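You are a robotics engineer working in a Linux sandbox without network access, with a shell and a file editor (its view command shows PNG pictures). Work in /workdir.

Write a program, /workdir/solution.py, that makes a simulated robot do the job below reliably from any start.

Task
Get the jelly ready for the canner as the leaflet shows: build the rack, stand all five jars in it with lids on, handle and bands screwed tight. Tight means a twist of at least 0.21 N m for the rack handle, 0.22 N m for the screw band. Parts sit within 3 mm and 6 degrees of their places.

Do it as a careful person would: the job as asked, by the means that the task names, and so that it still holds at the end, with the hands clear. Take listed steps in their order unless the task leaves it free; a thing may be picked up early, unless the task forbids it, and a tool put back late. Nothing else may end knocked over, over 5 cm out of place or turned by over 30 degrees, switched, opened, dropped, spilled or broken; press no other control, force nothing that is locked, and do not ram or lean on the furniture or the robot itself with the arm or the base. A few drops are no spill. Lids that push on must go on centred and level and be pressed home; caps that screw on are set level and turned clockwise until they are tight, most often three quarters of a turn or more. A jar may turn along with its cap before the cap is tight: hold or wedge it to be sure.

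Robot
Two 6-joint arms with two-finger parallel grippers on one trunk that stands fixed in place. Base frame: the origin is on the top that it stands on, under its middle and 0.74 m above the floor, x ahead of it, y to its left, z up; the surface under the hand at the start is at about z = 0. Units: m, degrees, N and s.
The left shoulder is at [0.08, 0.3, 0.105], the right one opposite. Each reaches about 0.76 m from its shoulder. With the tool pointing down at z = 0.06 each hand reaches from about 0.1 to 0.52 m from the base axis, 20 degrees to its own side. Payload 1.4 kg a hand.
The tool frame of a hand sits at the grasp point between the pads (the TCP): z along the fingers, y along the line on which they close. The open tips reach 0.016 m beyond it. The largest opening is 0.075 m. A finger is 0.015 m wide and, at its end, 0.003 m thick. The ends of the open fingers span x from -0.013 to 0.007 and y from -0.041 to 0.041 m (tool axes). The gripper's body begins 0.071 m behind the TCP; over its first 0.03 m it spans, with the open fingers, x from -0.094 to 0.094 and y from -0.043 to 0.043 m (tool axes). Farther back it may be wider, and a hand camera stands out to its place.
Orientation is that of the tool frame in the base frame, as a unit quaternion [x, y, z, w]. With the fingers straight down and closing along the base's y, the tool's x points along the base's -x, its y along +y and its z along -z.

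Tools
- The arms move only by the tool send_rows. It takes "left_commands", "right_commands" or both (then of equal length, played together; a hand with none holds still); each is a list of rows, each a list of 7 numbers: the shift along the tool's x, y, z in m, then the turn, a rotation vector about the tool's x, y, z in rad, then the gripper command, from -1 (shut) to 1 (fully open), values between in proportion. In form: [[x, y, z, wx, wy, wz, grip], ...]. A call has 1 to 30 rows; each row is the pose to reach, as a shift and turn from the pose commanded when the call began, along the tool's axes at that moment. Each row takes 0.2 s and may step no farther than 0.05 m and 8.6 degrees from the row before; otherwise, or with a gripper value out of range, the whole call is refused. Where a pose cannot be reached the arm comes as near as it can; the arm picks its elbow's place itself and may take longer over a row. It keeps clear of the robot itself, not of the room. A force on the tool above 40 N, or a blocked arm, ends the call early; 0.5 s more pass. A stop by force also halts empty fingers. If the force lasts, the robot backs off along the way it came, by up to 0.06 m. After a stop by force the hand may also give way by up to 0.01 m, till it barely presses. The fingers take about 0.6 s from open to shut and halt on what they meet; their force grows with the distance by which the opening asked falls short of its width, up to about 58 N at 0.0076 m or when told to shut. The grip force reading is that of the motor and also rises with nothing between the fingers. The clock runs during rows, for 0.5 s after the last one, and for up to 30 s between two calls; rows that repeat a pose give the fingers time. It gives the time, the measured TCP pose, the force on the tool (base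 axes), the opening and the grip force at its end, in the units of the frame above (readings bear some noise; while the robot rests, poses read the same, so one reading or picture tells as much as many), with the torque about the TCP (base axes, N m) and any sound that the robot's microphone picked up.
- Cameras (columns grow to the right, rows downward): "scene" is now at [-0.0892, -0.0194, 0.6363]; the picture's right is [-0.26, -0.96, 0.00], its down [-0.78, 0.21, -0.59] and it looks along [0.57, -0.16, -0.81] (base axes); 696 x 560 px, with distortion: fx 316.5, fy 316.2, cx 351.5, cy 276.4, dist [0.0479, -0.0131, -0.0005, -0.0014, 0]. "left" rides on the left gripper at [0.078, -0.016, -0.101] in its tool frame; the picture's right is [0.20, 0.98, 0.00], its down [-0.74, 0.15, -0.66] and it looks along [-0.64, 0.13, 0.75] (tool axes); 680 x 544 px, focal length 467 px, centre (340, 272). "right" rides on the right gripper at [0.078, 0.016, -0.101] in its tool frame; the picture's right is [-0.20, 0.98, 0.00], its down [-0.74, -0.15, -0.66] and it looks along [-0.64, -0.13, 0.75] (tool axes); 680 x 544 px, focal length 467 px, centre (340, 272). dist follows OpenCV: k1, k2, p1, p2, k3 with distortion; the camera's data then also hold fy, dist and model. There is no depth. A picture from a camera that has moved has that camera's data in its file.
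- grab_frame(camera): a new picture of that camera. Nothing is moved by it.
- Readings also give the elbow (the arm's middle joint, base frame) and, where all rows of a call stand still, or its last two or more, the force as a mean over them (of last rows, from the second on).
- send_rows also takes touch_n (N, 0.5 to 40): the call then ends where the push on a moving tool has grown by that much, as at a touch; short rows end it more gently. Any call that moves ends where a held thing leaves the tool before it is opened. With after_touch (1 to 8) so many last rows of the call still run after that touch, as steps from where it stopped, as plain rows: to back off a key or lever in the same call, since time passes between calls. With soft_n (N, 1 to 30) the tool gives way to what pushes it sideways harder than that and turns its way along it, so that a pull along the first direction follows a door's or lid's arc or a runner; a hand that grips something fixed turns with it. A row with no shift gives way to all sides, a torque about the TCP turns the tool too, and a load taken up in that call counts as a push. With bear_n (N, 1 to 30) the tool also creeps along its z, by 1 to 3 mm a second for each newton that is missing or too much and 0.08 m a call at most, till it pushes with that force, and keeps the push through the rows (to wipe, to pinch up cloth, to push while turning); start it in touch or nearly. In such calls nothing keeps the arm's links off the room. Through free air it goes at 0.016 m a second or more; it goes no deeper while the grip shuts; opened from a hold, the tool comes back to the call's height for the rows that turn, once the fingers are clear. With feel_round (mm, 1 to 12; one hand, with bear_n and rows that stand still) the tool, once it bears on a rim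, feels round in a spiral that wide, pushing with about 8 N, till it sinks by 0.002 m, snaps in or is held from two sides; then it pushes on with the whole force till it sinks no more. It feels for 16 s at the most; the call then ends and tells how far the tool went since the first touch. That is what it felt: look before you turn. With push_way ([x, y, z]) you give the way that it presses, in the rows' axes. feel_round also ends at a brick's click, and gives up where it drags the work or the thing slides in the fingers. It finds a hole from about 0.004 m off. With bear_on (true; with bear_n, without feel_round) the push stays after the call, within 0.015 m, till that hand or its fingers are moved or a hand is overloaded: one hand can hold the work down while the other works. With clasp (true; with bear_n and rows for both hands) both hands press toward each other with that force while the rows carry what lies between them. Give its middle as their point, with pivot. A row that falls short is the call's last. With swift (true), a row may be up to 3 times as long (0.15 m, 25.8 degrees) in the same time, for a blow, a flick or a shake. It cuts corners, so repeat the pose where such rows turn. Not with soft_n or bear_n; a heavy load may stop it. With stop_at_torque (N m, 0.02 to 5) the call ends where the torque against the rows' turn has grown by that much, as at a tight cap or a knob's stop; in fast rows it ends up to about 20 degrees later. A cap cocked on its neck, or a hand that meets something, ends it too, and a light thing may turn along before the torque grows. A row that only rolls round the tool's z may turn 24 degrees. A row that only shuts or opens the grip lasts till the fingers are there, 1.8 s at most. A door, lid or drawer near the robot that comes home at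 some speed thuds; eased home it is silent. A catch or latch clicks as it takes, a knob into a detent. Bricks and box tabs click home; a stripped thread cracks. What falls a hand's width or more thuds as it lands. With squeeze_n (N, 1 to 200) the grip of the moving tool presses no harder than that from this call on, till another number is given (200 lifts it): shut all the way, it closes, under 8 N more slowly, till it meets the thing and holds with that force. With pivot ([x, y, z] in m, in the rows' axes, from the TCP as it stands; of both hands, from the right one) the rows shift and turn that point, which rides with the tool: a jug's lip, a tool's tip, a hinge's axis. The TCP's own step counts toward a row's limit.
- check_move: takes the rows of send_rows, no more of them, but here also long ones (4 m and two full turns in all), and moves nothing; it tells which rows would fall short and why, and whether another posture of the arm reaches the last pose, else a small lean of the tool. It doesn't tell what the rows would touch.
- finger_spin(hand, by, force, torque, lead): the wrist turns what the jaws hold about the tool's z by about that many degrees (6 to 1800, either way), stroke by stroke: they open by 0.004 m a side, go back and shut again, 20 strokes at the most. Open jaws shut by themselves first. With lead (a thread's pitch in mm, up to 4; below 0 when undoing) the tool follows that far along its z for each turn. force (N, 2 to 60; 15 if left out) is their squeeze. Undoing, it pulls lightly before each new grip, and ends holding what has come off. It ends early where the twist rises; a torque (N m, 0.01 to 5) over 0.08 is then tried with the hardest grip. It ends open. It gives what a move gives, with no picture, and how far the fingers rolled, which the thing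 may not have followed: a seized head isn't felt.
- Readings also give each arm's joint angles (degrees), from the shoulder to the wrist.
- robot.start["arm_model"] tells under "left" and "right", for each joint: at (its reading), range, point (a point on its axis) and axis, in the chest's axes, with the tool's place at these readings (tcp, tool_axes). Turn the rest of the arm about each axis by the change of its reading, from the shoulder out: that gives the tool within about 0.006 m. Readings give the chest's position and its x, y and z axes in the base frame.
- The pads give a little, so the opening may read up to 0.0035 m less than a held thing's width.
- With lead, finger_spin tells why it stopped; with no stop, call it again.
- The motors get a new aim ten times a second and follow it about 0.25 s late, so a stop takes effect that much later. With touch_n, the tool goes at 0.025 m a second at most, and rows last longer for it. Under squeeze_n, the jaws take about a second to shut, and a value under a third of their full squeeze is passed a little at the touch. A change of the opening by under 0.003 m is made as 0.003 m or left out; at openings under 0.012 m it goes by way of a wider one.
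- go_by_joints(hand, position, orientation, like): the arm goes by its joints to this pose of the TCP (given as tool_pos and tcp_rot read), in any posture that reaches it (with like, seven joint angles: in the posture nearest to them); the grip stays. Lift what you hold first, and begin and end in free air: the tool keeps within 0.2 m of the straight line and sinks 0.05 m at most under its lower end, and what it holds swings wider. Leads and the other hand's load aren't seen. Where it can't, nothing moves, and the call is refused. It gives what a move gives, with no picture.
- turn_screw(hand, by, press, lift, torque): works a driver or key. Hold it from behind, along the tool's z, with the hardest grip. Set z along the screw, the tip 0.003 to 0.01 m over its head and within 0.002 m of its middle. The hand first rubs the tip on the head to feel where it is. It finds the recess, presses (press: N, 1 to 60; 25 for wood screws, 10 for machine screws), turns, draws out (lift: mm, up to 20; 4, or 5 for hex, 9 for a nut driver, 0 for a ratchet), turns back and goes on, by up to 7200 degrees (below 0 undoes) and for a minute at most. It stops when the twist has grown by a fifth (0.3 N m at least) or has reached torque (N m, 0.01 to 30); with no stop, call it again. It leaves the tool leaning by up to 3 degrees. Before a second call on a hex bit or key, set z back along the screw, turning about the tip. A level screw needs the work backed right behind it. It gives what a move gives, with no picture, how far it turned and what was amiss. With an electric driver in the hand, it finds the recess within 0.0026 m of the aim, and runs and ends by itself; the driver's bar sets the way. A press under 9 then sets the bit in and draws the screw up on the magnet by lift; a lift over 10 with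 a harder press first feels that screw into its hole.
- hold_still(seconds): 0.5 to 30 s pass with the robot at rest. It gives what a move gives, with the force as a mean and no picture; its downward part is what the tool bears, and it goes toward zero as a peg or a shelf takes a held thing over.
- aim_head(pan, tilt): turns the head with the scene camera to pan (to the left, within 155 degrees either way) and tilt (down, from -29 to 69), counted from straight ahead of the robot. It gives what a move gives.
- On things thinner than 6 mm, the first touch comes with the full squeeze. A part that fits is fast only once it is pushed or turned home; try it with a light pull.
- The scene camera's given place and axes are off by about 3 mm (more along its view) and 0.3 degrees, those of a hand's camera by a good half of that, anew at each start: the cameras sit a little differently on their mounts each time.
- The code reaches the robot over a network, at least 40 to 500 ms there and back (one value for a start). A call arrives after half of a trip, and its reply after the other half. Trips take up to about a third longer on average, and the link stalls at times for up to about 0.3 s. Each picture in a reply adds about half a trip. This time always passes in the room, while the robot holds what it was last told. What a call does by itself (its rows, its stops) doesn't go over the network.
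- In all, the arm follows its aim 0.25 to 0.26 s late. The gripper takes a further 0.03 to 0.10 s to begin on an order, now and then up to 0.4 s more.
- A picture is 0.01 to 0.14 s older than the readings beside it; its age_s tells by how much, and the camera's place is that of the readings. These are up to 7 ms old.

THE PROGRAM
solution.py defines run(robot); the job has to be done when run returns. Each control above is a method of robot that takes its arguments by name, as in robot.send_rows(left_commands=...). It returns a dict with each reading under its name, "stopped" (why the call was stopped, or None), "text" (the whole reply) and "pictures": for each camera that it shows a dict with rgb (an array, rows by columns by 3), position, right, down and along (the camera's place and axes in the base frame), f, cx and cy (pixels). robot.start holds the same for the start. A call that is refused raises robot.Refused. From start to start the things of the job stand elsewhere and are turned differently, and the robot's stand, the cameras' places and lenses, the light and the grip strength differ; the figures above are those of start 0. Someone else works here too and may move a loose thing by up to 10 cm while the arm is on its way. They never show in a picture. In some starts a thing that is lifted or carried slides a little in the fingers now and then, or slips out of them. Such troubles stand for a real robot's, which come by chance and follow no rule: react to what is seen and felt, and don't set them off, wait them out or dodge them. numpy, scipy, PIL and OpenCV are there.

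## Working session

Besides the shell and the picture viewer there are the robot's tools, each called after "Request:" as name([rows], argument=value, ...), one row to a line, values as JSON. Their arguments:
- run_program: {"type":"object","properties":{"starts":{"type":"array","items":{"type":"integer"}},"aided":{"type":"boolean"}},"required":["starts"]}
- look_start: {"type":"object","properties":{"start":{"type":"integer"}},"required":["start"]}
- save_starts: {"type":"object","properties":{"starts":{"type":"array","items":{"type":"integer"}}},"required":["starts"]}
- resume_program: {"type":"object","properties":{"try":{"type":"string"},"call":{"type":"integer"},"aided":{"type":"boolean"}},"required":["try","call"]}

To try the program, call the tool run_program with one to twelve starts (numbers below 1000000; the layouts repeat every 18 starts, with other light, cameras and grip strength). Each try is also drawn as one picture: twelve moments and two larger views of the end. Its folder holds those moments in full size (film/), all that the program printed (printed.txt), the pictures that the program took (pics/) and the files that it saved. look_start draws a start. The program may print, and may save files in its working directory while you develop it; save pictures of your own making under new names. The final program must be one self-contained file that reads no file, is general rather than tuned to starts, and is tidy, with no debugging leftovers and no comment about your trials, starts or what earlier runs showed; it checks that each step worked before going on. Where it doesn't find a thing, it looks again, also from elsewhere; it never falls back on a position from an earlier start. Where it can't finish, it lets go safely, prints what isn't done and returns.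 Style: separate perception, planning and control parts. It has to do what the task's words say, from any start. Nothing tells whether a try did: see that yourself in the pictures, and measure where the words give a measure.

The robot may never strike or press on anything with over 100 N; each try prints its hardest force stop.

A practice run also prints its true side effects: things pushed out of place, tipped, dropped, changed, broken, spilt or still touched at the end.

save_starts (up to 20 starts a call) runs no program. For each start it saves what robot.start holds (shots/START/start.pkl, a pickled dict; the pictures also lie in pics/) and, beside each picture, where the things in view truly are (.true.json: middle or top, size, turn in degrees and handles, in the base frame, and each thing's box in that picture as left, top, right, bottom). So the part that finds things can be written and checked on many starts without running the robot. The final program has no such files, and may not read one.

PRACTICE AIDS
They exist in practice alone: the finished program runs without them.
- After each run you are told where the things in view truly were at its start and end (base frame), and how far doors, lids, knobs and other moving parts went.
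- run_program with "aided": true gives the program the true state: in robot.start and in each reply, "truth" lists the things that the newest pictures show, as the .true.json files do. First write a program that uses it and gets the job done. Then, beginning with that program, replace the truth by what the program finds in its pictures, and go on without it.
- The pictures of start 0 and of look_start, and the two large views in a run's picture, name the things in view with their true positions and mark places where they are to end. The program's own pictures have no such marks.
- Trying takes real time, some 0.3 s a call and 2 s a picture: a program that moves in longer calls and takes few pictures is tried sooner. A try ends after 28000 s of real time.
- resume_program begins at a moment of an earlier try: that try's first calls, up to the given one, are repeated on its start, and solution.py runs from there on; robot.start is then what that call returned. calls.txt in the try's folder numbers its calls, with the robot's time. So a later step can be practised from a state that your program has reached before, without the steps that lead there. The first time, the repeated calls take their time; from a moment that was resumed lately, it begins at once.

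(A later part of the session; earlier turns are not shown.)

```bash
cd /workdir && cat dev/src/25_world.py dev/src/23_parts.py
```

```text
# ---------------------------------------------------------------------------
# Perception: what is known of the table
# ---------------------------------------------------------------------------

class World:
    """The furniture, the rack with what has been put into it, and the loose parts."""

    def __init__(self):
        self.mats, self.leaflet, self.rack = [], None, None
        self.cloth, self.pucks, self.loose = [], [], []
        self.ghosts, self.pardoned = [], []    # parts that were not where they seemed to be; those given a second chance
        self.placed = {}    # the poses, in the rack's frame, of parts by their kind and place
        self.sealed, self.tight, self.handle_turn, self.refusals = set(), set(), 0.0, Counter()
        self.upset, self.unsought = set(), set()    # the kinds of which one may have fallen; those not looked for since

    def seat(self, kind, place):
        """Where a part belongs, in the rack's frame. Lids and bands belong on their jar, wherever that stands."""
        if kind in (LID, BAND):
            spot = self.placed[JAR, place][:3, 3]
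        else:
            spot = apply(self.placed[DIVIDER, 0], RINGS[place]) if kind.count > 1 else np.zeros(3)
        return pose(place=spot * (1, 1, 0) + kind.seat * UP)

    def open_places(self, kind):
        """The places that lack a part of this kind and are ready for it."""
        if kind is SEALED_JAR:
            ready = self.sealed
        elif kind is JAR:
            ready = set(range(5)) - self.sealed if (HANDLE, 0) in self.tight else ()
        else:
            ready = [0] if kind is SPACER else self.places(KINDS[KINDS.index(kind) - 1])
        return [place for place in ready if (kind, place) not in self.placed]

    def places(self, kind):
        return [place for placed, place in self.placed if placed is kind]

    def not_tight(self, kind):
        screwed = self.places(kind) if kind in (HANDLE, BAND, SEALED_JAR) else ()
        return [place for place in screwed if (kind, place) not in self.tight]

    def wanted(self, kind):
        """How many parts of a kind have yet to go into the rack."""
        total = len(self.sealed) if kind is SEALED_JAR else kind.count - len(self.sealed) * (kind.count > 1)
        return total - len(self.places(kind))

    def lying_about(self, kind):
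        return [part for part in self.loose if part.kind is kind]

    def missing(self, kind):
        return self.wanted(kind) > len(self.lying_about(kind))

    def undone(self):
        kinds = (*KINDS, SEALED_JAR)
        return ([f'{self.wanted(kind)} {kind.name}(s) not in the rack' for kind in kinds if self.wanted(kind)]
                + [f'a {kind.name} not screwed tight' for kind in kinds for _ in self.not_tight(kind)])

    def in_rack(self, point):
        return distance(point, self.rack[:3, 3]) < PLATE_RADIUS

    def place_under(self, part):
        """The place of the jar on which a loose lid or band lies, or None."""
        tops = {place: (self.rack @ self.seat(LID, place))[:3, 3] for place in self.places(JAR)}
        return next((place for place, top in tops.items() if np.linalg.norm(part.middle - top) < 0.015), None)

    def rests(self, kind):
        return [*kind.rests, *kind.falls] if kind in self.upset else kind.rests

    def take(self, part):
        if part in self.loose:
            self.loose.remove(part)
            on_puck = part.kind is LID and abs(part.frame[2, 3] - PUCK_TOP - 0.002) < 0.004
            if on_puck and all(distance(part.middle, puck) > 0.03 for puck in self.pucks):
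                self.pucks.append(part.frame[:3, 3])

    def put(self, kind, place):
        self.placed[kind, place] = self.seat(kind, place)
        if kind is HANDLE:
            self.handle_turn = 0.0

    def unseat(self, kind, place):
        """Counts a part in the rack as a loose one again."""
        frame = self.rack @ self.placed.pop((kind, place))
        self.loose.append(Part(kind, frame, sure=True, doubtful=kind in (JAR, SEALED_JAR)))
        self.upset.add(kind)

    def refuse(self, kind, place):
        """Notes that a part couldn't be put in. If a lid or band keeps failing, what is under it is put in afresh."""
        self.refusals[kind, place] += 1
        if kind in (LID, BAND) and self.refusals[kind, place] % 2 == 0:
            self.unseat(JAR if kind is LID else LID, place)

    def seal(self, place, band):
        """Counts a jar, its lid and its band, which has this pose, as one thing from now on."""
        for kind in (JAR, LID, BAND):
            self.placed.pop((kind, place), None)
        self.sealed.add(place)
        self.placed[SEALED_JAR, place] = levelled(inverse(self.rack) @ band, JAR.seat)

    def lose(self, part):
        """Notes that a part is not where it seemed to be."""
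        if part in self.loose:
            self.loose.remove(part)
            self.ghosts.append(part)
            self.upset.add(part.kind)
            self.unsought.add(part.kind)

    def pardon(self, kind):
        """Gives the ghosts of a kind a second chance. Those in the rack don't show from afar, so they count at once."""
        before = [part for part in self.pardoned if part.kind is kind]
        for ghost in [ghost for ghost in self.ghosts if ghost.kind is kind and not ghost.near(before, 0.015)]:
            self.ghosts.remove(ghost)
            self.pardoned.append(ghost)
            if self.in_rack(ghost.middle) and not kind.paint:
                self.loose.append(ghost)

    def drop(self, part):
        """Notes that a part has left the fingers. Over an open place of the rack it has most likely fallen into that."""
        kind = part.kind
        self.upset.add(kind)
        self.unsought.add(kind)
        if kind.paint:
            self.suspect(kind, part.middle)
        else:
            seats = [Part(kind, self.rack @ self.seat(kind, place), sure=True) for place in self.open_places(kind)]
            self.loose += [seat for seat in seats if seat.near([part], 0.03)]

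    def accept(self, part):
        """Notes a part that has been found. A jar may turn out to stand in an open place as it should."""
        frame = inverse(self.rack) @ part.frame
        for place in self.open_places(part.kind) if part.kind in (JAR, SEALED_JAR) else ():
            if frame[2, 2] > np.cos(0.06) and np.linalg.norm(gap(self.seat(part.kind, place), frame)[:3]) < 0.007:
                return self.put(part.kind, place)
        self.loose.append(part)

    def suspect(self, kind, point):
        """Notes that a part may lie somewhere near a point, perhaps on top of something."""
        self.loose.append(Part(kind, pose(place=point * (1, 1, 0) + 0.02 * UP), sure=True, doubtful=True))

    def doubt(self, kind):
        """Gives up the loose parts of a kind, so that others are looked for."""
        for part in self.lying_about(kind):
            self.lose(part)

    def racked(self, skip=None):
        """The parts in the rack, but for those in the place to be skipped."""
        return [Part(kind, self.rack @ frame) for (kind, place), frame in self.placed.items()
                if kind.count == 1 or place != skip]

    def inside_mat(self, point):
        """How far a point lies inside the edge of a mat; below 0 outside them."""
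        return max(np.min(MAT_CORNERS[2, :2] - np.abs(apply(inverse(mat), point)[:2])) for mat in self.mats)

    def ground(self, point, radius=0.0):
        """The height of what a thing of this radius stands on."""
        return MAT_TOP * (self.inside_mat(point) > -radius)

    def grounds(self, point):
        """The heights that the ground may have at a point that is only roughly known, the likelier first."""
        return list(dict.fromkeys(self.ground(point, radius) for radius in (0, 0.012, -0.012)))

    def beside_mats(self):
        """The strips outside the mats, as columns. They hold a basket with a cloth in it, or a low tray."""
        strips = []
        for mat, sign in zip(sorted(self.mats, key=lambda mat: mat[1, 3]), (-1, 1)):
            corners = mat[:3, 3] * (1, 1, 0) + STRIP_CORNERS * (1, sign, 0)
            basket = any(abs(outline[:, 1].mean() - corners[:, 1].mean()) < 0.15 for outline in self.cloth)
            strips.append((corners, 0.023, 0.085) if basket else (corners, 0, 0.043))
        return strips

    def columns(self, without=None, skip=None):
        """All that an arm has to keep clear of, each as a ground outline, a radius round it and a height."""
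        columns = [(np.zeros(3), 0.06, 0.05), (np.zeros(3), 0.035, 0.7), (self.rack[:3, 3], PLATE_RADIUS, PLATE_TOP),
                   (self.rack[:3, 3], 0.004, STUD_TOP), *self.beside_mats()]
        for base in BASES.values():
            columns += [(base, 0.052, 0.14), (base + MAT_CORNERS * (0.25, 0.75, 0), 0, 0.008)]
        for part in np.linspace(0, 1, 24):
            edge = apply(self.leaflet, LEAFLET_CORNERS[1:3] + 1.5 * part * (LEAFLET_CORNERS[0] - LEAFLET_CORNERS[1]))
            columns.append((edge, 0.005, edge[0, 2] + 0.01))
        columns += [(apply(mat, MAT_CORNERS), 0, MAT_TOP) for mat in self.mats]
        columns += [(outline, 0, 0.105) for outline in self.cloth] + [(puck, 0.012, PUCK_TOP) for puck in self.pucks]
        parts = [part for part in self.loose + self.racked(skip) if without not in (part, part.kind)]
        return columns + [column for part in parts for column in part.columns()]

    def find_furniture(self, view):
        """Finds the mats, the leaflet and the rack plate. Returns whether all are known."""
        overview = Overview(view)
        if len(mats := overview.find_mats()) == 2:
            self.mats = mats
            cloth = cv2.morphologyEx((overview.plan('cloth', 0.08) > 0.7).view(np.uint8), cv2.MORPH_OPEN, np.ones((7, 7)))
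            outlines = cv2.findContours(cloth * self.zone(0.34), cv2.RETR_EXTERNAL, cv2.CHAIN_APPROX_SIMPLE)[0]
            self.cloth = [Overview.GRID[tuple(cv2.convexHull(outline)[:, 0].T[::-1])] for outline in outlines]
        self.leaflet = next(iter(overview.find_leaflet()), self.leaflet)
        self.rack = next(iter(overview.find_plate()), self.rack)
        return len(self.mats) == 2 and self.leaflet is not None and self.rack is not None

    def follow_plate(self, view):
        """Notes the rack's new place if a picture shows that it has been shifted."""
        for plate in Overview(view).find_plate():
            if 0.015 < distance(plate[:3, 3], self.rack[:3, 3]) < 0.13:
                self.rack = pose(self.rack[:3, :3], plate[:3, 3] * (1, 1, 0))

    def zone(self, beyond):
        """The cells of an overview that lie at most so far to the side of the mats' middles."""
        sides = [mat[1, 3] for mat in self.mats]
        x, y = Overview.GRID[..., 0], Overview.GRID[..., 1]
        return (y > min(sides) - beyond) & (y < max(sides) + beyond) & (x < self.mats[0][0, 3] + 0.33)

    def open_zone(self):
        """The cells of an overview where a loose part may lie."""
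        zone = self.zone(0.24).view(np.uint8)
        behind_leaflet = apply(self.leaflet, np.vstack([LEAFLET_CORNERS[1:3], LEAFLET_CORNERS[[3, 0]] * (2, 1.3, 0)]))
        strips = [corners + MAT_CORNERS * (0.2, 0, 0) + (0.03, 0, 0) for corners, _, _ in self.beside_mats()]
        for corners in [behind_leaflet] + strips:
            cells = (corners - Overview.GRID[0, 0])[:, 1::-1] / Overview.CELL
            cv2.fillConvexPoly(zone, cells.round().astype(np.int32), 0)
        return zone

    def update(self, view):
        """Checks the loose parts against a picture and adds missing ones."""
        overview, zone = Overview(view), self.open_zone()
        for part in self.racked():
            view.hide(hull_points(part.kind, part.frame), 2)
        for kind in (SEALED_JAR, JAR, BAND, HANDLE, DIVIDER, LID, SPACER):
            if kind is DIVIDER:
                view.hide(apply(self.rack, ring(20)[0] * PLATE_RADIUS + PLATE_TOP * UP), 1)
                view.hide(apply(self.leaflet, LEAFLET_CORNERS + np.outer((0.04, 0.008, -0.008, -0.04), (0, 1, 0))), 1)
            if self.wanted(kind):
                self.update_kind(overview, zone, kind, self.wanted(kind))
            for part in self.lying_about(kind):
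                view.hide(hull_points(kind, part.frame), 2)

    def update_kind(self, overview, zone, kind, wanted):
        view = overview.view
        spots = [(Part(kind, shifted(frame, self.ground(frame[:3, 3]) * UP)), colour)
                 for frame, colour in overview.candidates(kind, self.rests(kind), zone, wanted + 4)
                 if colour > kind.least[0]]
        known = self.lying_about(kind)
        kept = [part for part in known if part.sure or part.near([spot for spot, _ in spots], 0.02)
                or view.shows(view.project(hull_points(kind, part.frame))).mean() < 0.8]
        found = [(self.merit(view, spot) * colour, spot) for spot, colour in spots if len(kept) < wanted]
        for merit, spot in sorted(found, key=first, reverse=True):
            if merit and len(kept) < wanted and not spot.near(kept, 0.03):
                kept.append(spot)
        unseen = [part for part in known if part not in kept][:wanted - len(kept)]
        self.loose = [part for part in self.loose if part.kind is not kind] + kept + unseen

    def merit(self, view, part):
        """Rates a part that shows by its colours. One that can be examined counts, as doubtful, even if it fits badly."""
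        misled = sum(part.near([ghost], 0.015) for ghost in self.ghosts if ghost.kind is part.kind)
        examinable = part.kind.paint is not None and part.kind in self.upset
        if misled > examinable:
            return 0
        fit = self.refine(view, part)
        part.doubtful = examinable and bool(misled or not fit or not part.upright or self.in_rack(part.middle))
        return max(fit, 0.1 * examinable)

    def refine(self, view, part):
        """Fits a part that shows by its colours to the picture's edges. Returns how well it fits, or 0."""
        kind, spread = part.kind, (0.008, 0.008, 0.003, 0.06, 0.06, 0.1)
        guesses = attitudes(view, self, part) if kind is SPACER or kind in self.upset else [part.frame]
        if kind is HANDLE and not part.upright:
            guesses = list(handle_poses(view, self, part))
        fits = [fit_outline(view, kind.shape, [guess], spread, 0.012) for guess in guesses]
        if kind is SEALED_JAR:
            fits = [(frame, fit * (0.4 + kind.paint.share([view], frame))) for frame, fit in fits]
        part.frame, fit = max([(fits[0][0], fits[0][1] + 0.11)] + fits, key=second)
        if part.upright and kind is not HANDLE:
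            height = kind.rests[0][2, 3] + self.ground(part.middle, 0.8 * min(kind.hull[0][0], 0.03))
            foot = view.on_level(view.project(part.frame[:3, 3]), height)
            part.frame = pose(rot(UP * bearing(part.frame[:3, 0])), foot)
        fit = min(fit, max(map(second, fits)))
        return fit * (fit > kind.least[1]) * (1 + 0.15 * part.upright)


# ---------------------------------------------------------------------------
# The parts
# ---------------------------------------------------------------------------

LEANS = (-30, -20, -10, 0, 10, 20, 30, 40)
STEEP_LEANS = (-90, -75, -60, -52, -45, -38, 45, 52, 60, 75, 90)
CROSS_LEANS = (-120, -105, -90, -75, -60, 75, 90, 105, 120)
KNOB_LEANS = (-90, -75, -60, -10, 0, 10, 15, 20, 30, 40, 45, 52, 60, 75, 90)    # at which the knob doesn't hide the rod


@dataclass(frozen=True)
class Grip:
    """A way to hold a part between the pads."""

    height: float           # of the gripped spot over the part's foot
    width: float
    depth: float = 0.008    # how far beyond the TCP that spot lies
    squeeze: float = 25
    leans: tuple = LEANS    # angles in degrees that the hand may make with the part's axis
    play: float = 0.016     # how much wider the fingers open to pass it
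    rescue: bool = False    # only for a part that has fallen

    @property
    def opening(self):
        return self.width + self.play


@dataclass(eq=False)
class Kind:
    """What is known of a sort of part. Heights count from its foot."""

    name: str
    shape: Turned
    hull: list              # cylinders (radius, from, to) that enclose it
    marks: list             # spots (colour, point, size) by which it shows from afar
    least: tuple            # how well those marks and its outline have to show
    rests: list             # poses in which it may lie on a level top
    seat: float             # height of its foot in the finished rack
    entry: float            # height of its foot where it begins to go into that seat
    grips: list             # the first is the one by which it is put there
    count: int = 1
    paint: Paint = None     # for finding it however it has fallen
    falls: tuple = ()       # further poses in which it may lie once it has been dropped
    slack: float = 0.0003   # how far off its seat's axis it may be as it goes in
    folds: int = 36         # turns about its z that leave it the same
    weight: float = 0.1
    tilt: float = 1.0       # how far it may be tipped on its way
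    seat_leans: tuple = (-30, 40)    # how far the hand may lean, in degrees, and still see it go in
    fussy: float = 1.5      # how much a lean counts against a grasp there


def lying(middle, height, headings, slope=0.0):
    """Poses on the side, with the point `middle` of the axis over the origin at that height."""
    return [pose(rot(UP * np.radians(angle)) @ rot((0, np.pi / 2 - slope, 0)), height * UP) @ pose(place=-middle * UP)
            for angle in headings]


RINGS = [0.0658 * heading(0.4 * np.pi * k) for k in range(5)]
STUD_TOP, PUCK_TOP, KNOB, BAND_ON_JAR = 0.053, 0.017, 0.099, 0.0513
BAND_SECTION = np.array([(22.4, 0), (24.6, 0), (24.6, 13.5), (17.1, 13.5)]) / 1000
JAR_BODY = [(0, 3.4), (23.2, 3.4), (23.2, 40.6), (17.45, 47.7)]
JELLY = [(0, 4), (23, 4), (23, 40), (17.5, 48), (17.5, 51)]
JAR_RIMS = [(23.2, 3.4), (23.2, 40.6), (26, 2.2)]
JAR_WALLS = [[(23.2, 3.4), (23.2, 40.6)], [(26, 1), (26, 40.6)], [(23.2, 40.6), (17.45, 47.7)]]
LIDDED_JAR = Turned(JAR_BODY + [(17.45, 62), (22, 62), (22, 63.3), (0, 63.3)],
                    JAR_RIMS + [(22, 62), (22, 63.3), (8, 63.3)], JAR_WALLS)
BELLY_GRIPS = [Grip(height, 0.052, 0.008, 40, LEANS + STEEP_LEANS, 0.014, True) for height in (0.033, 0.018)]
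PLATE = Turned([(0, 0), (30, 0), (30, 6), (0, 6)], [(104, 6)])

SPACER = Kind(
    'spacer', Turned([(4.35, 0), (10, 0), (10, 26), (4.35, 26)],
                     [(9.3, 26), (5.05, 26), (10, 0.75), (5.05, 0)], [[(10, 1), (10, 25)]]),
    hull=[(0.01, 0, 0.026)], marks=[('steel', z * UP, 0.005) for z in (0.007, 0.019)], least=(0.25, 0.45),
    rests=[pose()] + lying(0.013, 0.01, range(0, 180, 20)), seat=0.006, entry=STUD_TOP,
    grips=[Grip(0.019, 0.02, squeeze=20, leans=LEANS + STEEP_LEANS)])
DIVIDER = Kind(
    'divider', Wheel(([(4.6, 0), (13, 0), (13, 14), (4.6, 14)], [(12.3, 14), (4.6, 14)], [[(13, 3), (13, 13)]]),
                     [middle + 0.0019 * UP for middle in RINGS], 0.02945, 0.0016),
    hull=[(0.097, 0, 0.0035), (0.013, 0, 0.014)],
    marks=[('steel', middle + 0.0295 * out, 0.002) for middle in RINGS for out in ring(8)[0]], least=(0.025, 0.42),
    rests=[pose(rot(UP * np.radians(angle))) for angle in range(0, 72, 4)], seat=0.032, entry=STUD_TOP, folds=5,
    grips=[Grip(0.009, 0.025, 0.0115, 40)], weight=0.5)
HANDLE = Kind(
    'handle', Wheel(([(0, 0), (8.3, 0), (9, 0.7), (9, 11.3), (5, 15.3), (5, 86.3), (11, 86.3), (14.4, 87.7),
                      (15.8, 91.1), (15.8, 106.9), (14.4, 110.3), (11, 111.7), (0, 111.7)], [(9, 0.7), (9, 11.3)],
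                     [[(9, 0.7), (9, 11.3)], [(5, 15.3), (5, 86.3)], [(15.8, 91.1), (15.8, 106.9)]]),
                    [0.0911 * UP, 0.1069 * UP], 0.011, 0.0048),
    hull=[(0.009, 0, 0.086), (0.016, 0.086, 0.112)],
    marks=[('knob', KNOB * UP, 0.008)] + [('steel', z * UP, 0.003) for z in np.arange(0.005, 0.08, 0.014)],
    least=(0.08, 0.52), rests=[pose()] + lying(KNOB, 0.0165, range(0, 360, 6), 0.078), seat=0.046, entry=STUD_TOP,
    grips=[Grip(KNOB, 0.0316, 0.003, 40, KNOB_LEANS)]
    + [Grip(height, 0.01, 0.011, 40, CROSS_LEANS, 0.012) for height in (0.055, 0.03)],
    weight=0.5, seat_leans=(-60, 20),
    paint=Paint(knob=[(0, 86.3), (11, 86.3), (15.8, 91.1), (15.8, 106.9), (11, 111.7), (0, 111.7)]))
JAR = Kind(
    'jar', Turned(JAR_BODY + [(17.45, 53.6), (0, 53.6)], JAR_RIMS + [(17.45, 53.6), (20.8, 61), (17.6, 61)], JAR_WALLS),
    hull=[(0.026, 0, 0.047), (0.022, 0.047, 0.062)],
    marks=[('jelly', 0.012 * UP, 0.012)] + [('red', z * UP, 0.012) for z in (0.005, 0.025, 0.05)], least=(0.25, 0.25),
    rests=[pose()], falls=lying(0.031, 0.026, range(0, 360, 20)), seat=0.006, entry=0.036, count=5, slack=0.0007,
    grips=[Grip(0.055, 0.042, leans=LEANS + STEEP_LEANS), *BELLY_GRIPS],
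    weight=1.3, tilt=0.2, paint=Paint(red=JELLY + [(0, 53)]))
LID = Kind(
    'lid', Turned([(0, 0), (22, 0), (22, 1.3), (0, 1.3)], [(22, 1.3), (22, 0), (8, 1.3)]),
    hull=[(0.022, 0, 0.002)], marks=[('steel', 0.014 * out, 0.009) for out in ring(8)[0]], least=(0.1, 0.6),
    rests=[pose(place=0.011 * UP)], falls=[pose(place=0.002 * UP)], seat=0.068, entry=0.07, count=5, slack=0.0004,
    grips=[Grip(0.0005, 0.044, 0.0122, 8)], seat_leans=(-20, 40), fussy=3)
BAND = Kind(
    'band', Turned([(22.4, 0), (24.6, 0), (24.5, 12.8), (23.85, 13.5), (17.1, 13.5), (17.1, 12.5), (22.4, 12.5)],
                   [(23.85, 13.5), (17.1, 13.5), (24.6, 0.1), (24.25, 2.35), (22.4, 0)], [[(24.55, 3), (24.55, 12)]]),
    hull=[(0.0246, 0, 0.0135)], marks=[('gold', 0.021 * out + 0.012 * UP, 0.004) for out in ring(10)[0]],
    least=(0.08, 0.45), rests=[pose()], seat=0.062, entry=0.0693, count=5, seat_leans=(-20, 40), fussy=6,
    paint=Paint(gold=[(17.1, 12.5), (22.4, 12.5), (22.4, 0), (24.6, 0), (24.6, 13.5), (17.1, 13.5)]),
    falls=[pose(rot((0, np.pi, 0)), 0.0135 * UP)] + lying(0.00675, 0.0246, range(0, 360, 20)),
    grips=[Grip(0.008, 0.0495, 0.009, leans=LEANS + (-135, -120, -90, -60, -45, 45, 60, 90, 120, 135))])
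SEALED_JAR = replace(
    JAR, name='sealed jar',
    shape=Turned(JAR_BODY + [(17.45, 51.3), (24.6, 51.3), (24.5, 64.1), (23.85, 64.8), (0, 64.8)],
                 JAR_RIMS + [(23.85, 64.8), (17.1, 64.8), (24.6, 51.4), (24.25, 53.65)],
                 JAR_WALLS + [[(24.55, 54.3), (24.55, 63.3)]]),
    hull=[(0.026, 0, 0.065)], marks=[('red', z * UP, 0.012) for z in (0.008, 0.03)] + [('gold', 0.058 * UP, 0.012)],
    least=(0.1, 0.25), grips=[Grip(BAND_ON_JAR + 0.008, 0.0495, 0.009, 60, LEANS + STEEP_LEANS), *BELLY_GRIPS],
    weight=1.4, tilt=0.3, paint=Paint(red=JELLY, gold=[(18, 51.3), (24.6, 51.3), (24.6, 64.8), (17.1, 64.8)]))
GLASS_GRIP = Grip(0.016, 0.052, 0.004, 60, play=0.023)
KINDS = (SPACER, DIVIDER, HANDLE, JAR, LID, BAND)    # in the leaflet's order


def hull_points(kind, frame):
    return apply(frame, np.vstack([ring(int(8 + 500 * radius))[0] * radius + z * UP for radius, low, high in kind.hull
                                   for z in np.linspace(low, high, int((high - low) / 0.012) + 2)]))


@dataclass(eq=False)
class Part:
    kind: Kind
    frame: np.ndarray
    sure: bool = False        # seen from close by, or set down by a hand
    doubtful: bool = False    # to be looked at from several sides before it is believed
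    misses: int = 0           # how often the fingers have failed to grip it

    @property
    def middle(self):
        return apply(self.frame, self.kind.hull[-1][2] / 2 * UP)

    @property
    def upright(self):
        return abs(self.frame[2, 2]) > 0.7

    def near(self, others, reach):
        return any(distance(self.middle, other.middle) < reach for other in others)

    def columns(self):
        """The room that it takes, as columns for a map of heights."""
        slope = np.hypot(*self.frame[:2, 2])
        ends = [(apply(self.frame, [low * UP, high * UP]), radius) for radius, low, high in self.kind.hull]
        return [(axis, radius, axis[:, 2].max() + radius * slope) for axis, radius in ends]
```

```bash
cd /workdir && cat dev/src/41_hand.py
```

```text
# ---------------------------------------------------------------------------
# Control: what a hand can do with a part
# ---------------------------------------------------------------------------

HARDEST_GRIP = 60
HANDLE_TWIST, BAND_TWIST = 0.3, 0.43    # N m as felt, well over what counts as tight

# How a part is offered to its place, try by try: tipped by so many degrees, nearer to the camera and aside in mm.
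PLAIN_OFFERS = ((0, 0, 0), (0, 0, 0), (0, 0.8, 0), (0, -0.8, 0), (0, 0, 0.8), (0, 0, -0.8), (0, 1.5, 0), (0, -1.5, 0))
OFFERS = {LID: ((0, 0, 0), (0, 0, 1.2), (0, 0, -1.2), (0, 0, 0)),
          BAND: ((6, 0.7, 0), (0, 0, 0), (10, 1, 0), (6, 1.2, 0), (0, 0.5, 0), (6, 0.3, 0), (0, -0.5, 0), (10, 0.4, 0),
                 (6, 0.7, 0.6), (6, 0.7, -0.6), (6, -0.2, 0), (10, 1.6, 0))}


class Hand(Arm):
    def __init__(self, link, side, world):
        super().__init__(link, side)
        self.world = world
        self.cargo, self.grip = None, None    # the part that it holds, in tool axes, and how

    @property
    def foot(self):
        return self.cargo.frame[:3, 3]

    @property
    def carried(self):
        return self.tool @ self.cargo.frame

    @property
    def ahead(self):
        """The level direction that leads away from the camera."""
        return unit(np.cross(self.tool[:3, 1], UP))

    @property
    def lean(self):
        """The angle in degrees that the hand makes with its cargo's axis."""
        return np.degrees(np.arctan2(-self.cargo.frame[0, 2], -self.cargo.frame[2, 2]))

    @property
    def mover(self):
        return Mover(self.model, self.grip.width if self.cargo else self.opening, self.cargo)

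    def holds(self, grip):
        return abs(self.width + 0.001 - grip.width) < 0.0035

    # Getting about

    def go(self, tool, room=None):
        """Goes to a pose by a free route."""
        corners = self.mover.route(self.tool, tool, room or Room(self.world.columns()))
        if corners is None:
            raise Setback(f'the {self.side} arm finds no free way')
        note('go', legs=[round(100 * span(a, b)) for a, b in zip(corners, corners[1:])], to=tool)  #dev
        for a, b in zip(corners, corners[1:]):
            self.drive(a, b, span(a, b) / (0.032 if self.cargo else 0.042))
            if np.abs(self.q - b).max() > 0.04:
                note('ASTRAY', by=np.degrees(self.q - b))  #dev
                self.reset_aim()
                self.drive(self.q, b, 2)

    def park(self):
        if travel(self.tool, parked(self.side)) > 0.08:
            self.go(parked(self.side))

    def retreat(self, far=0.035):
        """Draws the fingers back along their length, as far as the arm can."""
        for tool in (backed(self.tool, far * share) for share in (1, 0.7, 0.4)):
            if self.model.joints(tool, 0) is not None:
                return self.move(tool)

    # Taking up and setting down

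    def close_on(self, part, grip, tool, squeeze):
        """Goes the last of the way and grips. Returns the part's pose in tool axes."""
        for _ in range(2):
            self.move(tool, 0.01)
            if np.linalg.norm(gap(self.tool, tool)[:3]) < 0.002:
                break
        if travel(self.tool, tool) > 0.015:
            raise Setback(f"the hand doesn't get to the {part.kind.name}")
        before = self.tool  #dev
        with suppress(Setback):
            self.shut(squeeze)
        note('shut', width=self.width * 1e3, miss=gap(tool, before), moved=gap(before, self.tool))  #dev
        if not self.holds(grip):
            raise Setback(f'the fingers missed the {part.kind.name}')
        held = inverse(self.tool) @ part.frame
        return shifted(held, -apply(held, grip.height * UP) * (0, 1, 0))

    def seize(self, part, grip, tool):
        """Makes a part its cargo. A lid has to lie at the very tips, or they would land on the jar before it does."""
        held = self.close_on(part, grip, tool, grip.squeeze)
        if part.kind is LID and (too_deep := grip.depth - held[2, 3]) > 0.0016:
            self.open(grip.width + 0.008)
            held = self.close_on(part, grip, backed(tool, too_deep / 3), grip.squeeze)
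        self.cargo, self.grip, self.load = Part(part.kind, held), grip, part.kind.weight

    def take(self, part, grip, tool, backs=(APPROACH, APPROACH / 2)):
        """Comes up to a part, looking at it from these distances, and grips it."""
        self.opening = grip.opening
        self.go(backed(tool, backs[0]))
        for count in range(5):
            before, seen = part.frame, locate(self.look(), self.world, part, 0.008 if count else 0.02)
            if seen is None:
                self.world.lose(part)
                raise Setback(f'the {part.kind.name} is not where it was')
            part.frame, part.sure, tool = seen, True, seen @ inverse(before) @ tool
            if seen[:3, 2] @ before[:3, 2] < 0.85 or part.kind is LID and seen[2, 3] < before[2, 3] - 0.006:
                raise Setback(f'the {part.kind.name} lies otherwise than it seemed to')
            if count >= len(backs) - 1 and distance(*(apply(f, grip.height * UP) for f in (before, seen))) < 0.004:
                break
            room = Room(self.world.columns(part))
            if part in self.world.loose and self.mover.crowding(backed(tool, 0, 0.004), room)[0] > 1:
                better = stance(self.model, part.kind, grip, Spot(seen, empty=False), inverse(seen) @ tool, room)[1]
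                tool = tool if better is None else better
            self.go(backed(tool, backs[min(count + 1, len(backs) - 1)]))
        try:
            self.seize(part, grip, tool)
        except Setback:
            part.misses += 1
            if part.misses % 3 == 0:
                self.world.lose(part)
            raise
        self.world.take(part)

    def lift(self):
        """Raises the cargo from where it stood or lay, and clear of the stud or the rings if that was in the rack."""
        tool = lifted(self.carried, self.tool)
        if self.world.in_rack(self.carried[:3, 3]):
            lowest = hull_points(self.cargo.kind, self.carried)[:, 2].min()
            tool = backed(self.tool, 0, max(self.cargo.kind.entry + HOVER - lowest, 0.01))
        if self.model.joints(tool, -0.02) is None:
            self.rise_to(apply(tool, self.foot)[2])
        else:
            self.move(tool, 0.008)

    def rise_to(self, height):
        self.move(self.model.tool(self.landing(self.q, self.foot, height)), 0.006)

    def see_cargo(self):
        """Looks how the cargo sits in the fingers. Returns the view with the cargo masked, or None if that's hidden."""
        view = self.look()
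        if not self.holds(self.grip):
            raise Setback(f'the {self.cargo.kind.name} has slipped')
        hide_nearer(view, [part for part in self.world.racked() if part.kind is HANDLE], self.carried[:3, 3])
        if (held := locate_in_hand(view, self.tool, self.cargo, self.grip)) is None:
            return None
        self.cargo.frame = held
        hide_part(view, Part(self.cargo.kind, self.carried))
        return view

    def over(self, frame, height):
        """The tool's pose from which the shoulder alone would lower the cargo by this height into that pose."""
        q = self.model.joints(frame @ inverse(self.cargo.frame), 0)
        if q is None:
            raise Setback(f'the place for the {self.cargo.kind.name} is out of reach')
        return self.model.tool(self.landing(q, self.foot, frame[2, 3] + height))

    def facing(self, spot, room):
        """The pose that the cargo is to take at a spot: that way round which suits the arm."""
        tool = stance(self.model, self.cargo.kind, self.grip, spot, inverse(self.cargo.frame), room)[1]
        if tool is None:
            raise Setback(f'no room to put the {self.cargo.kind.name} down')
        return tool @ self.cargo.frame

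    def let_go(self):
        self.cargo, self.load = None, 0.0
        self.press(0)
        self.open(self.grip.opening)
        self.retreat()

    def set_down(self, spot):
        """Brings the cargo to a resting spot and lowers it till it stands."""
        kind, frame = self.cargo.kind, self.facing(spot, Room(self.world.columns()))
        self.go(self.over(frame, 0.025))
        self.see_cargo()
        self.move(self.over(frame, HOVER))
        self.lower(self.foot, frame[2, 3] - 0.008)
        note('set down', at=self.carried, truth=(kind, frame))  #dev
        self.world.loose.append(Part(kind, shifted(frame, -spot.above * UP), sure=not spot.above))
        self.let_go()

    def abandon(self):
        """Lowers the cargo onto whatever is below it and lets go."""
        with suppress(Setback):
            self.lower(self.foot, -0.005, touch_n=6)
        self.world.drop(Part(self.cargo.kind, self.carried))
        self.let_go()

    # Putting into the rack

    def aim_at(self, place, spin):
        """Hovers with the cargo till it and its place show in line. Returns its entry pose and the last view."""
        world, kind = self.world, self.cargo.kind
        rise, hover = pose(place=(kind.entry - kind.seat) * UP), HOVER + 0.012 * (kind is BAND)
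        entry = world.rack @ world.seat(kind, place) @ rise @ spin
        for count in range(5):
            tool = self.over(entry, hover)
            if travel(self.tool, tool) > 0.03:
                self.go(tool)
            else:
                self.move(tool)
            if (view := self.see_cargo()) is None or (seat := locate_seat(view, world, kind, place)) is None:
                hover += 0.005
                continue
            entry = levelled(seat @ rise) @ spin
            miss = gap(self.model.tool(self.landing(self.q, self.foot, entry[2, 3])) @ self.cargo.frame, entry)
            note('aim', miss=miss)  #dev
            if count > 2 or np.linalg.norm(miss[:3]) < 0.0025 and np.linalg.norm(miss[3:]) < 0.03:
                return entry, view
        if view is not None:
            world.refuse(kind, place)
        raise Setback(f"the {kind.name} or its place doesn't show")

    def feel_down(self, entry, depth):
        """Lowers the cargo through its entry pose, by that depth at most. Returns how far it has gone in."""
        self.trim(self.foot, entry[:3, 3], self.cargo.kind.slack)
        sunk = entry[2, 3] - self.lower(self.foot, entry[2, 3] - depth)
        note('lowered', sunk=1e3 * sunk, off=1e3 * (self.carried - entry)[:2, 3], truth=(self.cargo.kind, entry))  #dev
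        return sunk

    def slide_in(self, entry):
        """Lowers the cargo onto the stud or into its ring. Returns whether it went all the way."""
        depth = self.cargo.kind.entry - self.cargo.kind.seat
        if self.feel_down(entry, 0.01) < 0.005:
            return False
        self.move(shifted(entry, -depth * UP) @ inverse(self.cargo.frame), 0.006)
        self.press(3)
        note('slid', above=1e3 * (self.carried[2, 3] - entry[2, 3] + depth))  #dev
        if self.carried[2, 3] < entry[2, 3] - depth + 0.0035:
            return True
        self.move(backed(entry @ inverse(self.cargo.frame), 0, 0.005), 0.006)
        return False

    def lay_on(self, entry):
        """Lowers the lid onto the jar's rim. Returns whether it lies there.

        If a fingertip beside it lands on the rim first, it falls the last bit and is then pinched into line."""
        if (sunk := self.feel_down(entry, 0.006)) < -0.0042:
            return False
        if sunk < 0.001:
            self.rise_to(self.carried[2, 3] + 0.0012)
            self.open(self.grip.width + 0.005)
            self.lower(self.foot, entry[2, 3] - 0.003)
            self.shut(self.grip.squeeze)
            note('pinched', w=1e3 * self.width, z=1e3 * (self.carried - entry)[2, 3], truth=(LID, entry))  #dev
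        return True

    def start_on(self, entry):
        """Sets the handle on the stud and gives it a first turn. Returns whether it stands on the thread."""
        self.feel_down(entry, 0.009)
        self.turn(entry, -FIRST_TURN, push=-5 * UP)
        self.press(1)
        rack = None if (view := self.see_cargo()) is None else locate_rack(view, self.world)
        stud = entry[:3, 3] if rack is None else apply(rack, STUD_TOP * UP)
        note('turned on', foot=(self.carried[:3, 3] - stud) * 1e3, truth=(HANDLE, entry))  #dev
        if distance(self.carried[:3, 3], stud) < 0.00135:
            return True
        self.turn(entry, FIRST_TURN + 0.1, push=0 * UP)
        return False

    def tilt_on(self, entry):
        """Lowers the band over its lid, near side first if it is tipped. Returns whether it has sunk onto the thread."""
        tipped_over = np.hypot(*entry[:2, 2]) > 0.05
        if self.feel_down(entry, 0.005) > (-0.0015 if tipped_over else 0.0015):
            level = shifted(levelled(self.carried, entry[2, 3] - 0.0085), 0.0005 * tipped_over * self.ahead)
            self.pass_through([blend(self.tool, level @ inverse(self.cargo.frame), k / 6) for k in range(1, 7)])
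        self.press(3)
        self.see_cargo()
        note('tilted on', foot=1e3 * (self.carried - entry)[:3, 3], truth=(BAND, entry))  #dev
        return self.carried[2, 3] < entry[2, 3] - 0.0037

    def jar_follows(self, place):
        """Raises the band a little. If its jar comes along, it stands that back and returns True."""
        low = self.carried[2, 3]
        self.rise_to(low + 0.016)
        if (view := self.see_cargo()) is None or not hangs_on(view, self.world, self.carried, place):
            return False
        self.lower(self.foot, low - 0.003)
        return True

    def offer(self, place, spin):
        """One try at getting the cargo into its place. Returns whether it is in; if not, it hovers over it again."""
        kind = self.cargo.kind
        entry, view = self.aim_at(place, spin)
        if (beneath := {HANDLE: DIVIDER, BAND: LID}.get(kind)) and shows_amiss(view, self.world, beneath, place):
            self.rise_to(self.carried[2, 3] + 0.008)
            if (view := self.see_cargo()) is not None and shows_amiss(view, self.world, beneath, place):
                self.world.unseat(beneath, place)
                raise Setback(f"the {beneath.name} doesn't sit well")
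        if {HANDLE: self.start_on, LID: self.lay_on, BAND: self.tilt_on}.get(kind, self.slide_in)(entry):
            return True
        if kind is BAND:
            return self.jar_follows(place)
        self.rise_to(self.carried[2, 3] + 0.012)
        return False

    def put_in(self, place, room):
        """Brings the cargo to its place in the rack and lets go once it sits there."""
        world, kind = self.world, self.cargo.kind
        seat = world.rack @ world.seat(kind, place)
        frame = self.facing(Spot(seat, place), room)
        across = unit((frame @ inverse(self.cargo.frame))[:3, 1] * (1, 1, 0))
        for tilt, nearer, aside in OFFERS.get(kind, PLAIN_OFFERS):
            shift = (aside * across - nearer * np.cross(across, UP)) / 1000
            offered = pose(rot(-np.radians(tilt) * across) @ frame[:3, :3], frame[:3, 3] + shift)
            if self.offer(place, inverse(seat) @ offered):
                return self.leave_in(place)
            if not kind.seat_leans[0] - 5 < self.lean < kind.seat_leans[1] + 5:
                raise Setback(f'the {kind.name} has swivelled in the fingers')
        world.refuse(kind, place)
        raise Setback(f"the {kind.name} doesn't go into its place")

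    def leave_in(self, place):
        self.world.put(self.cargo.kind, place)
        self.let_go()

    # Screwing

    def sight(self, part, place):
        """Looks where a part in the rack stands now. Returns whether it shows."""
        if (seen := locate_racked(self.look(), self.world, part.kind.shape, part.frame, place)) is not None:
            part.frame = pose(part.frame[:3, :3], seen[:3, 3])
        return seen is not None

    def stroke(self, part, hold, halts, push):
        """Grips a part in the rack and turns it clockwise, halting at these angles to feel the twist.

        Lets go and returns True as soon as that has been high twice; else it turns back for the next stroke."""
        grip, made, high = part.kind.grips[0], 0, 0
        self.close_on(part, grip, part.frame @ hold, HARDEST_GRIP)
        start = self.tool
        for angle in halts:
            self.turn(part.frame, made - angle, turned(start, part.frame, -made), -push * UP)
            made, high = angle, (high + 1) * (self.twist_about(part.frame) > HANDLE_TWIST)
            note('stroke', deg=np.degrees(made), z=part.frame[2, 3] * 1e3, twist=self.twist_about(part.frame), force=self.force, truth=(part.kind, part.frame), truth2=('plate', part.frame))  #dev
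            if high == 2:
                break
        self.press(0)
        self.open(grip.width + TURNING_PLAY)
        if high < 2:
            self.turn(part.frame, made, backed(turned(part.frame @ hold, part.frame, -made), 0.008))
        return high == 2

    def wring(self, holder):
        """Turns the band of a jar whose glass the other hand holds, by one stroke. Returns whether both feel it tight."""
        start, jar = self.tool, self.carried
        idle = np.array([hand.twist_about(jar) for hand in (self, holder)])
        with suppress(Setback):
            for angle in np.linspace(0, TWIST, 9)[1:]:
                self.pass_through([turned(start, jar, -angle)], 0 * UP)
                felt = np.abs([hand.twist_about(jar) for hand in (self, holder)] - idle)
                note('wring', deg=np.degrees(angle), felt=felt, idle=idle, force=np.r_[self.force, holder.force], w=1e3 * np.array([self.width, holder.width]), truth=(BAND, jar), truth2=(JAR, jar))  #dev
                if felt.mean() > BAND_TWIST and felt.min() > BAND_TWIST / 2 or felt[0] > 2 * BAND_TWIST:
                    return True
        return False

    def grip_afresh(self, holder, jar, hold):
        """Lets the other hand bear the jar, turns back, and takes its band again with this pose in its frame."""
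        self.press(0)
        self.load = 0.0
        self.open(self.grip.width + TURNING_PLAY)
        self.move(backed(jar.frame @ hold, 0.006))
        if (seen := locate_carried(self.look(), holder, jar.frame)) is not None:
            jar.frame = seen
        self.seize(jar, self.grip, jar.frame @ hold)
```

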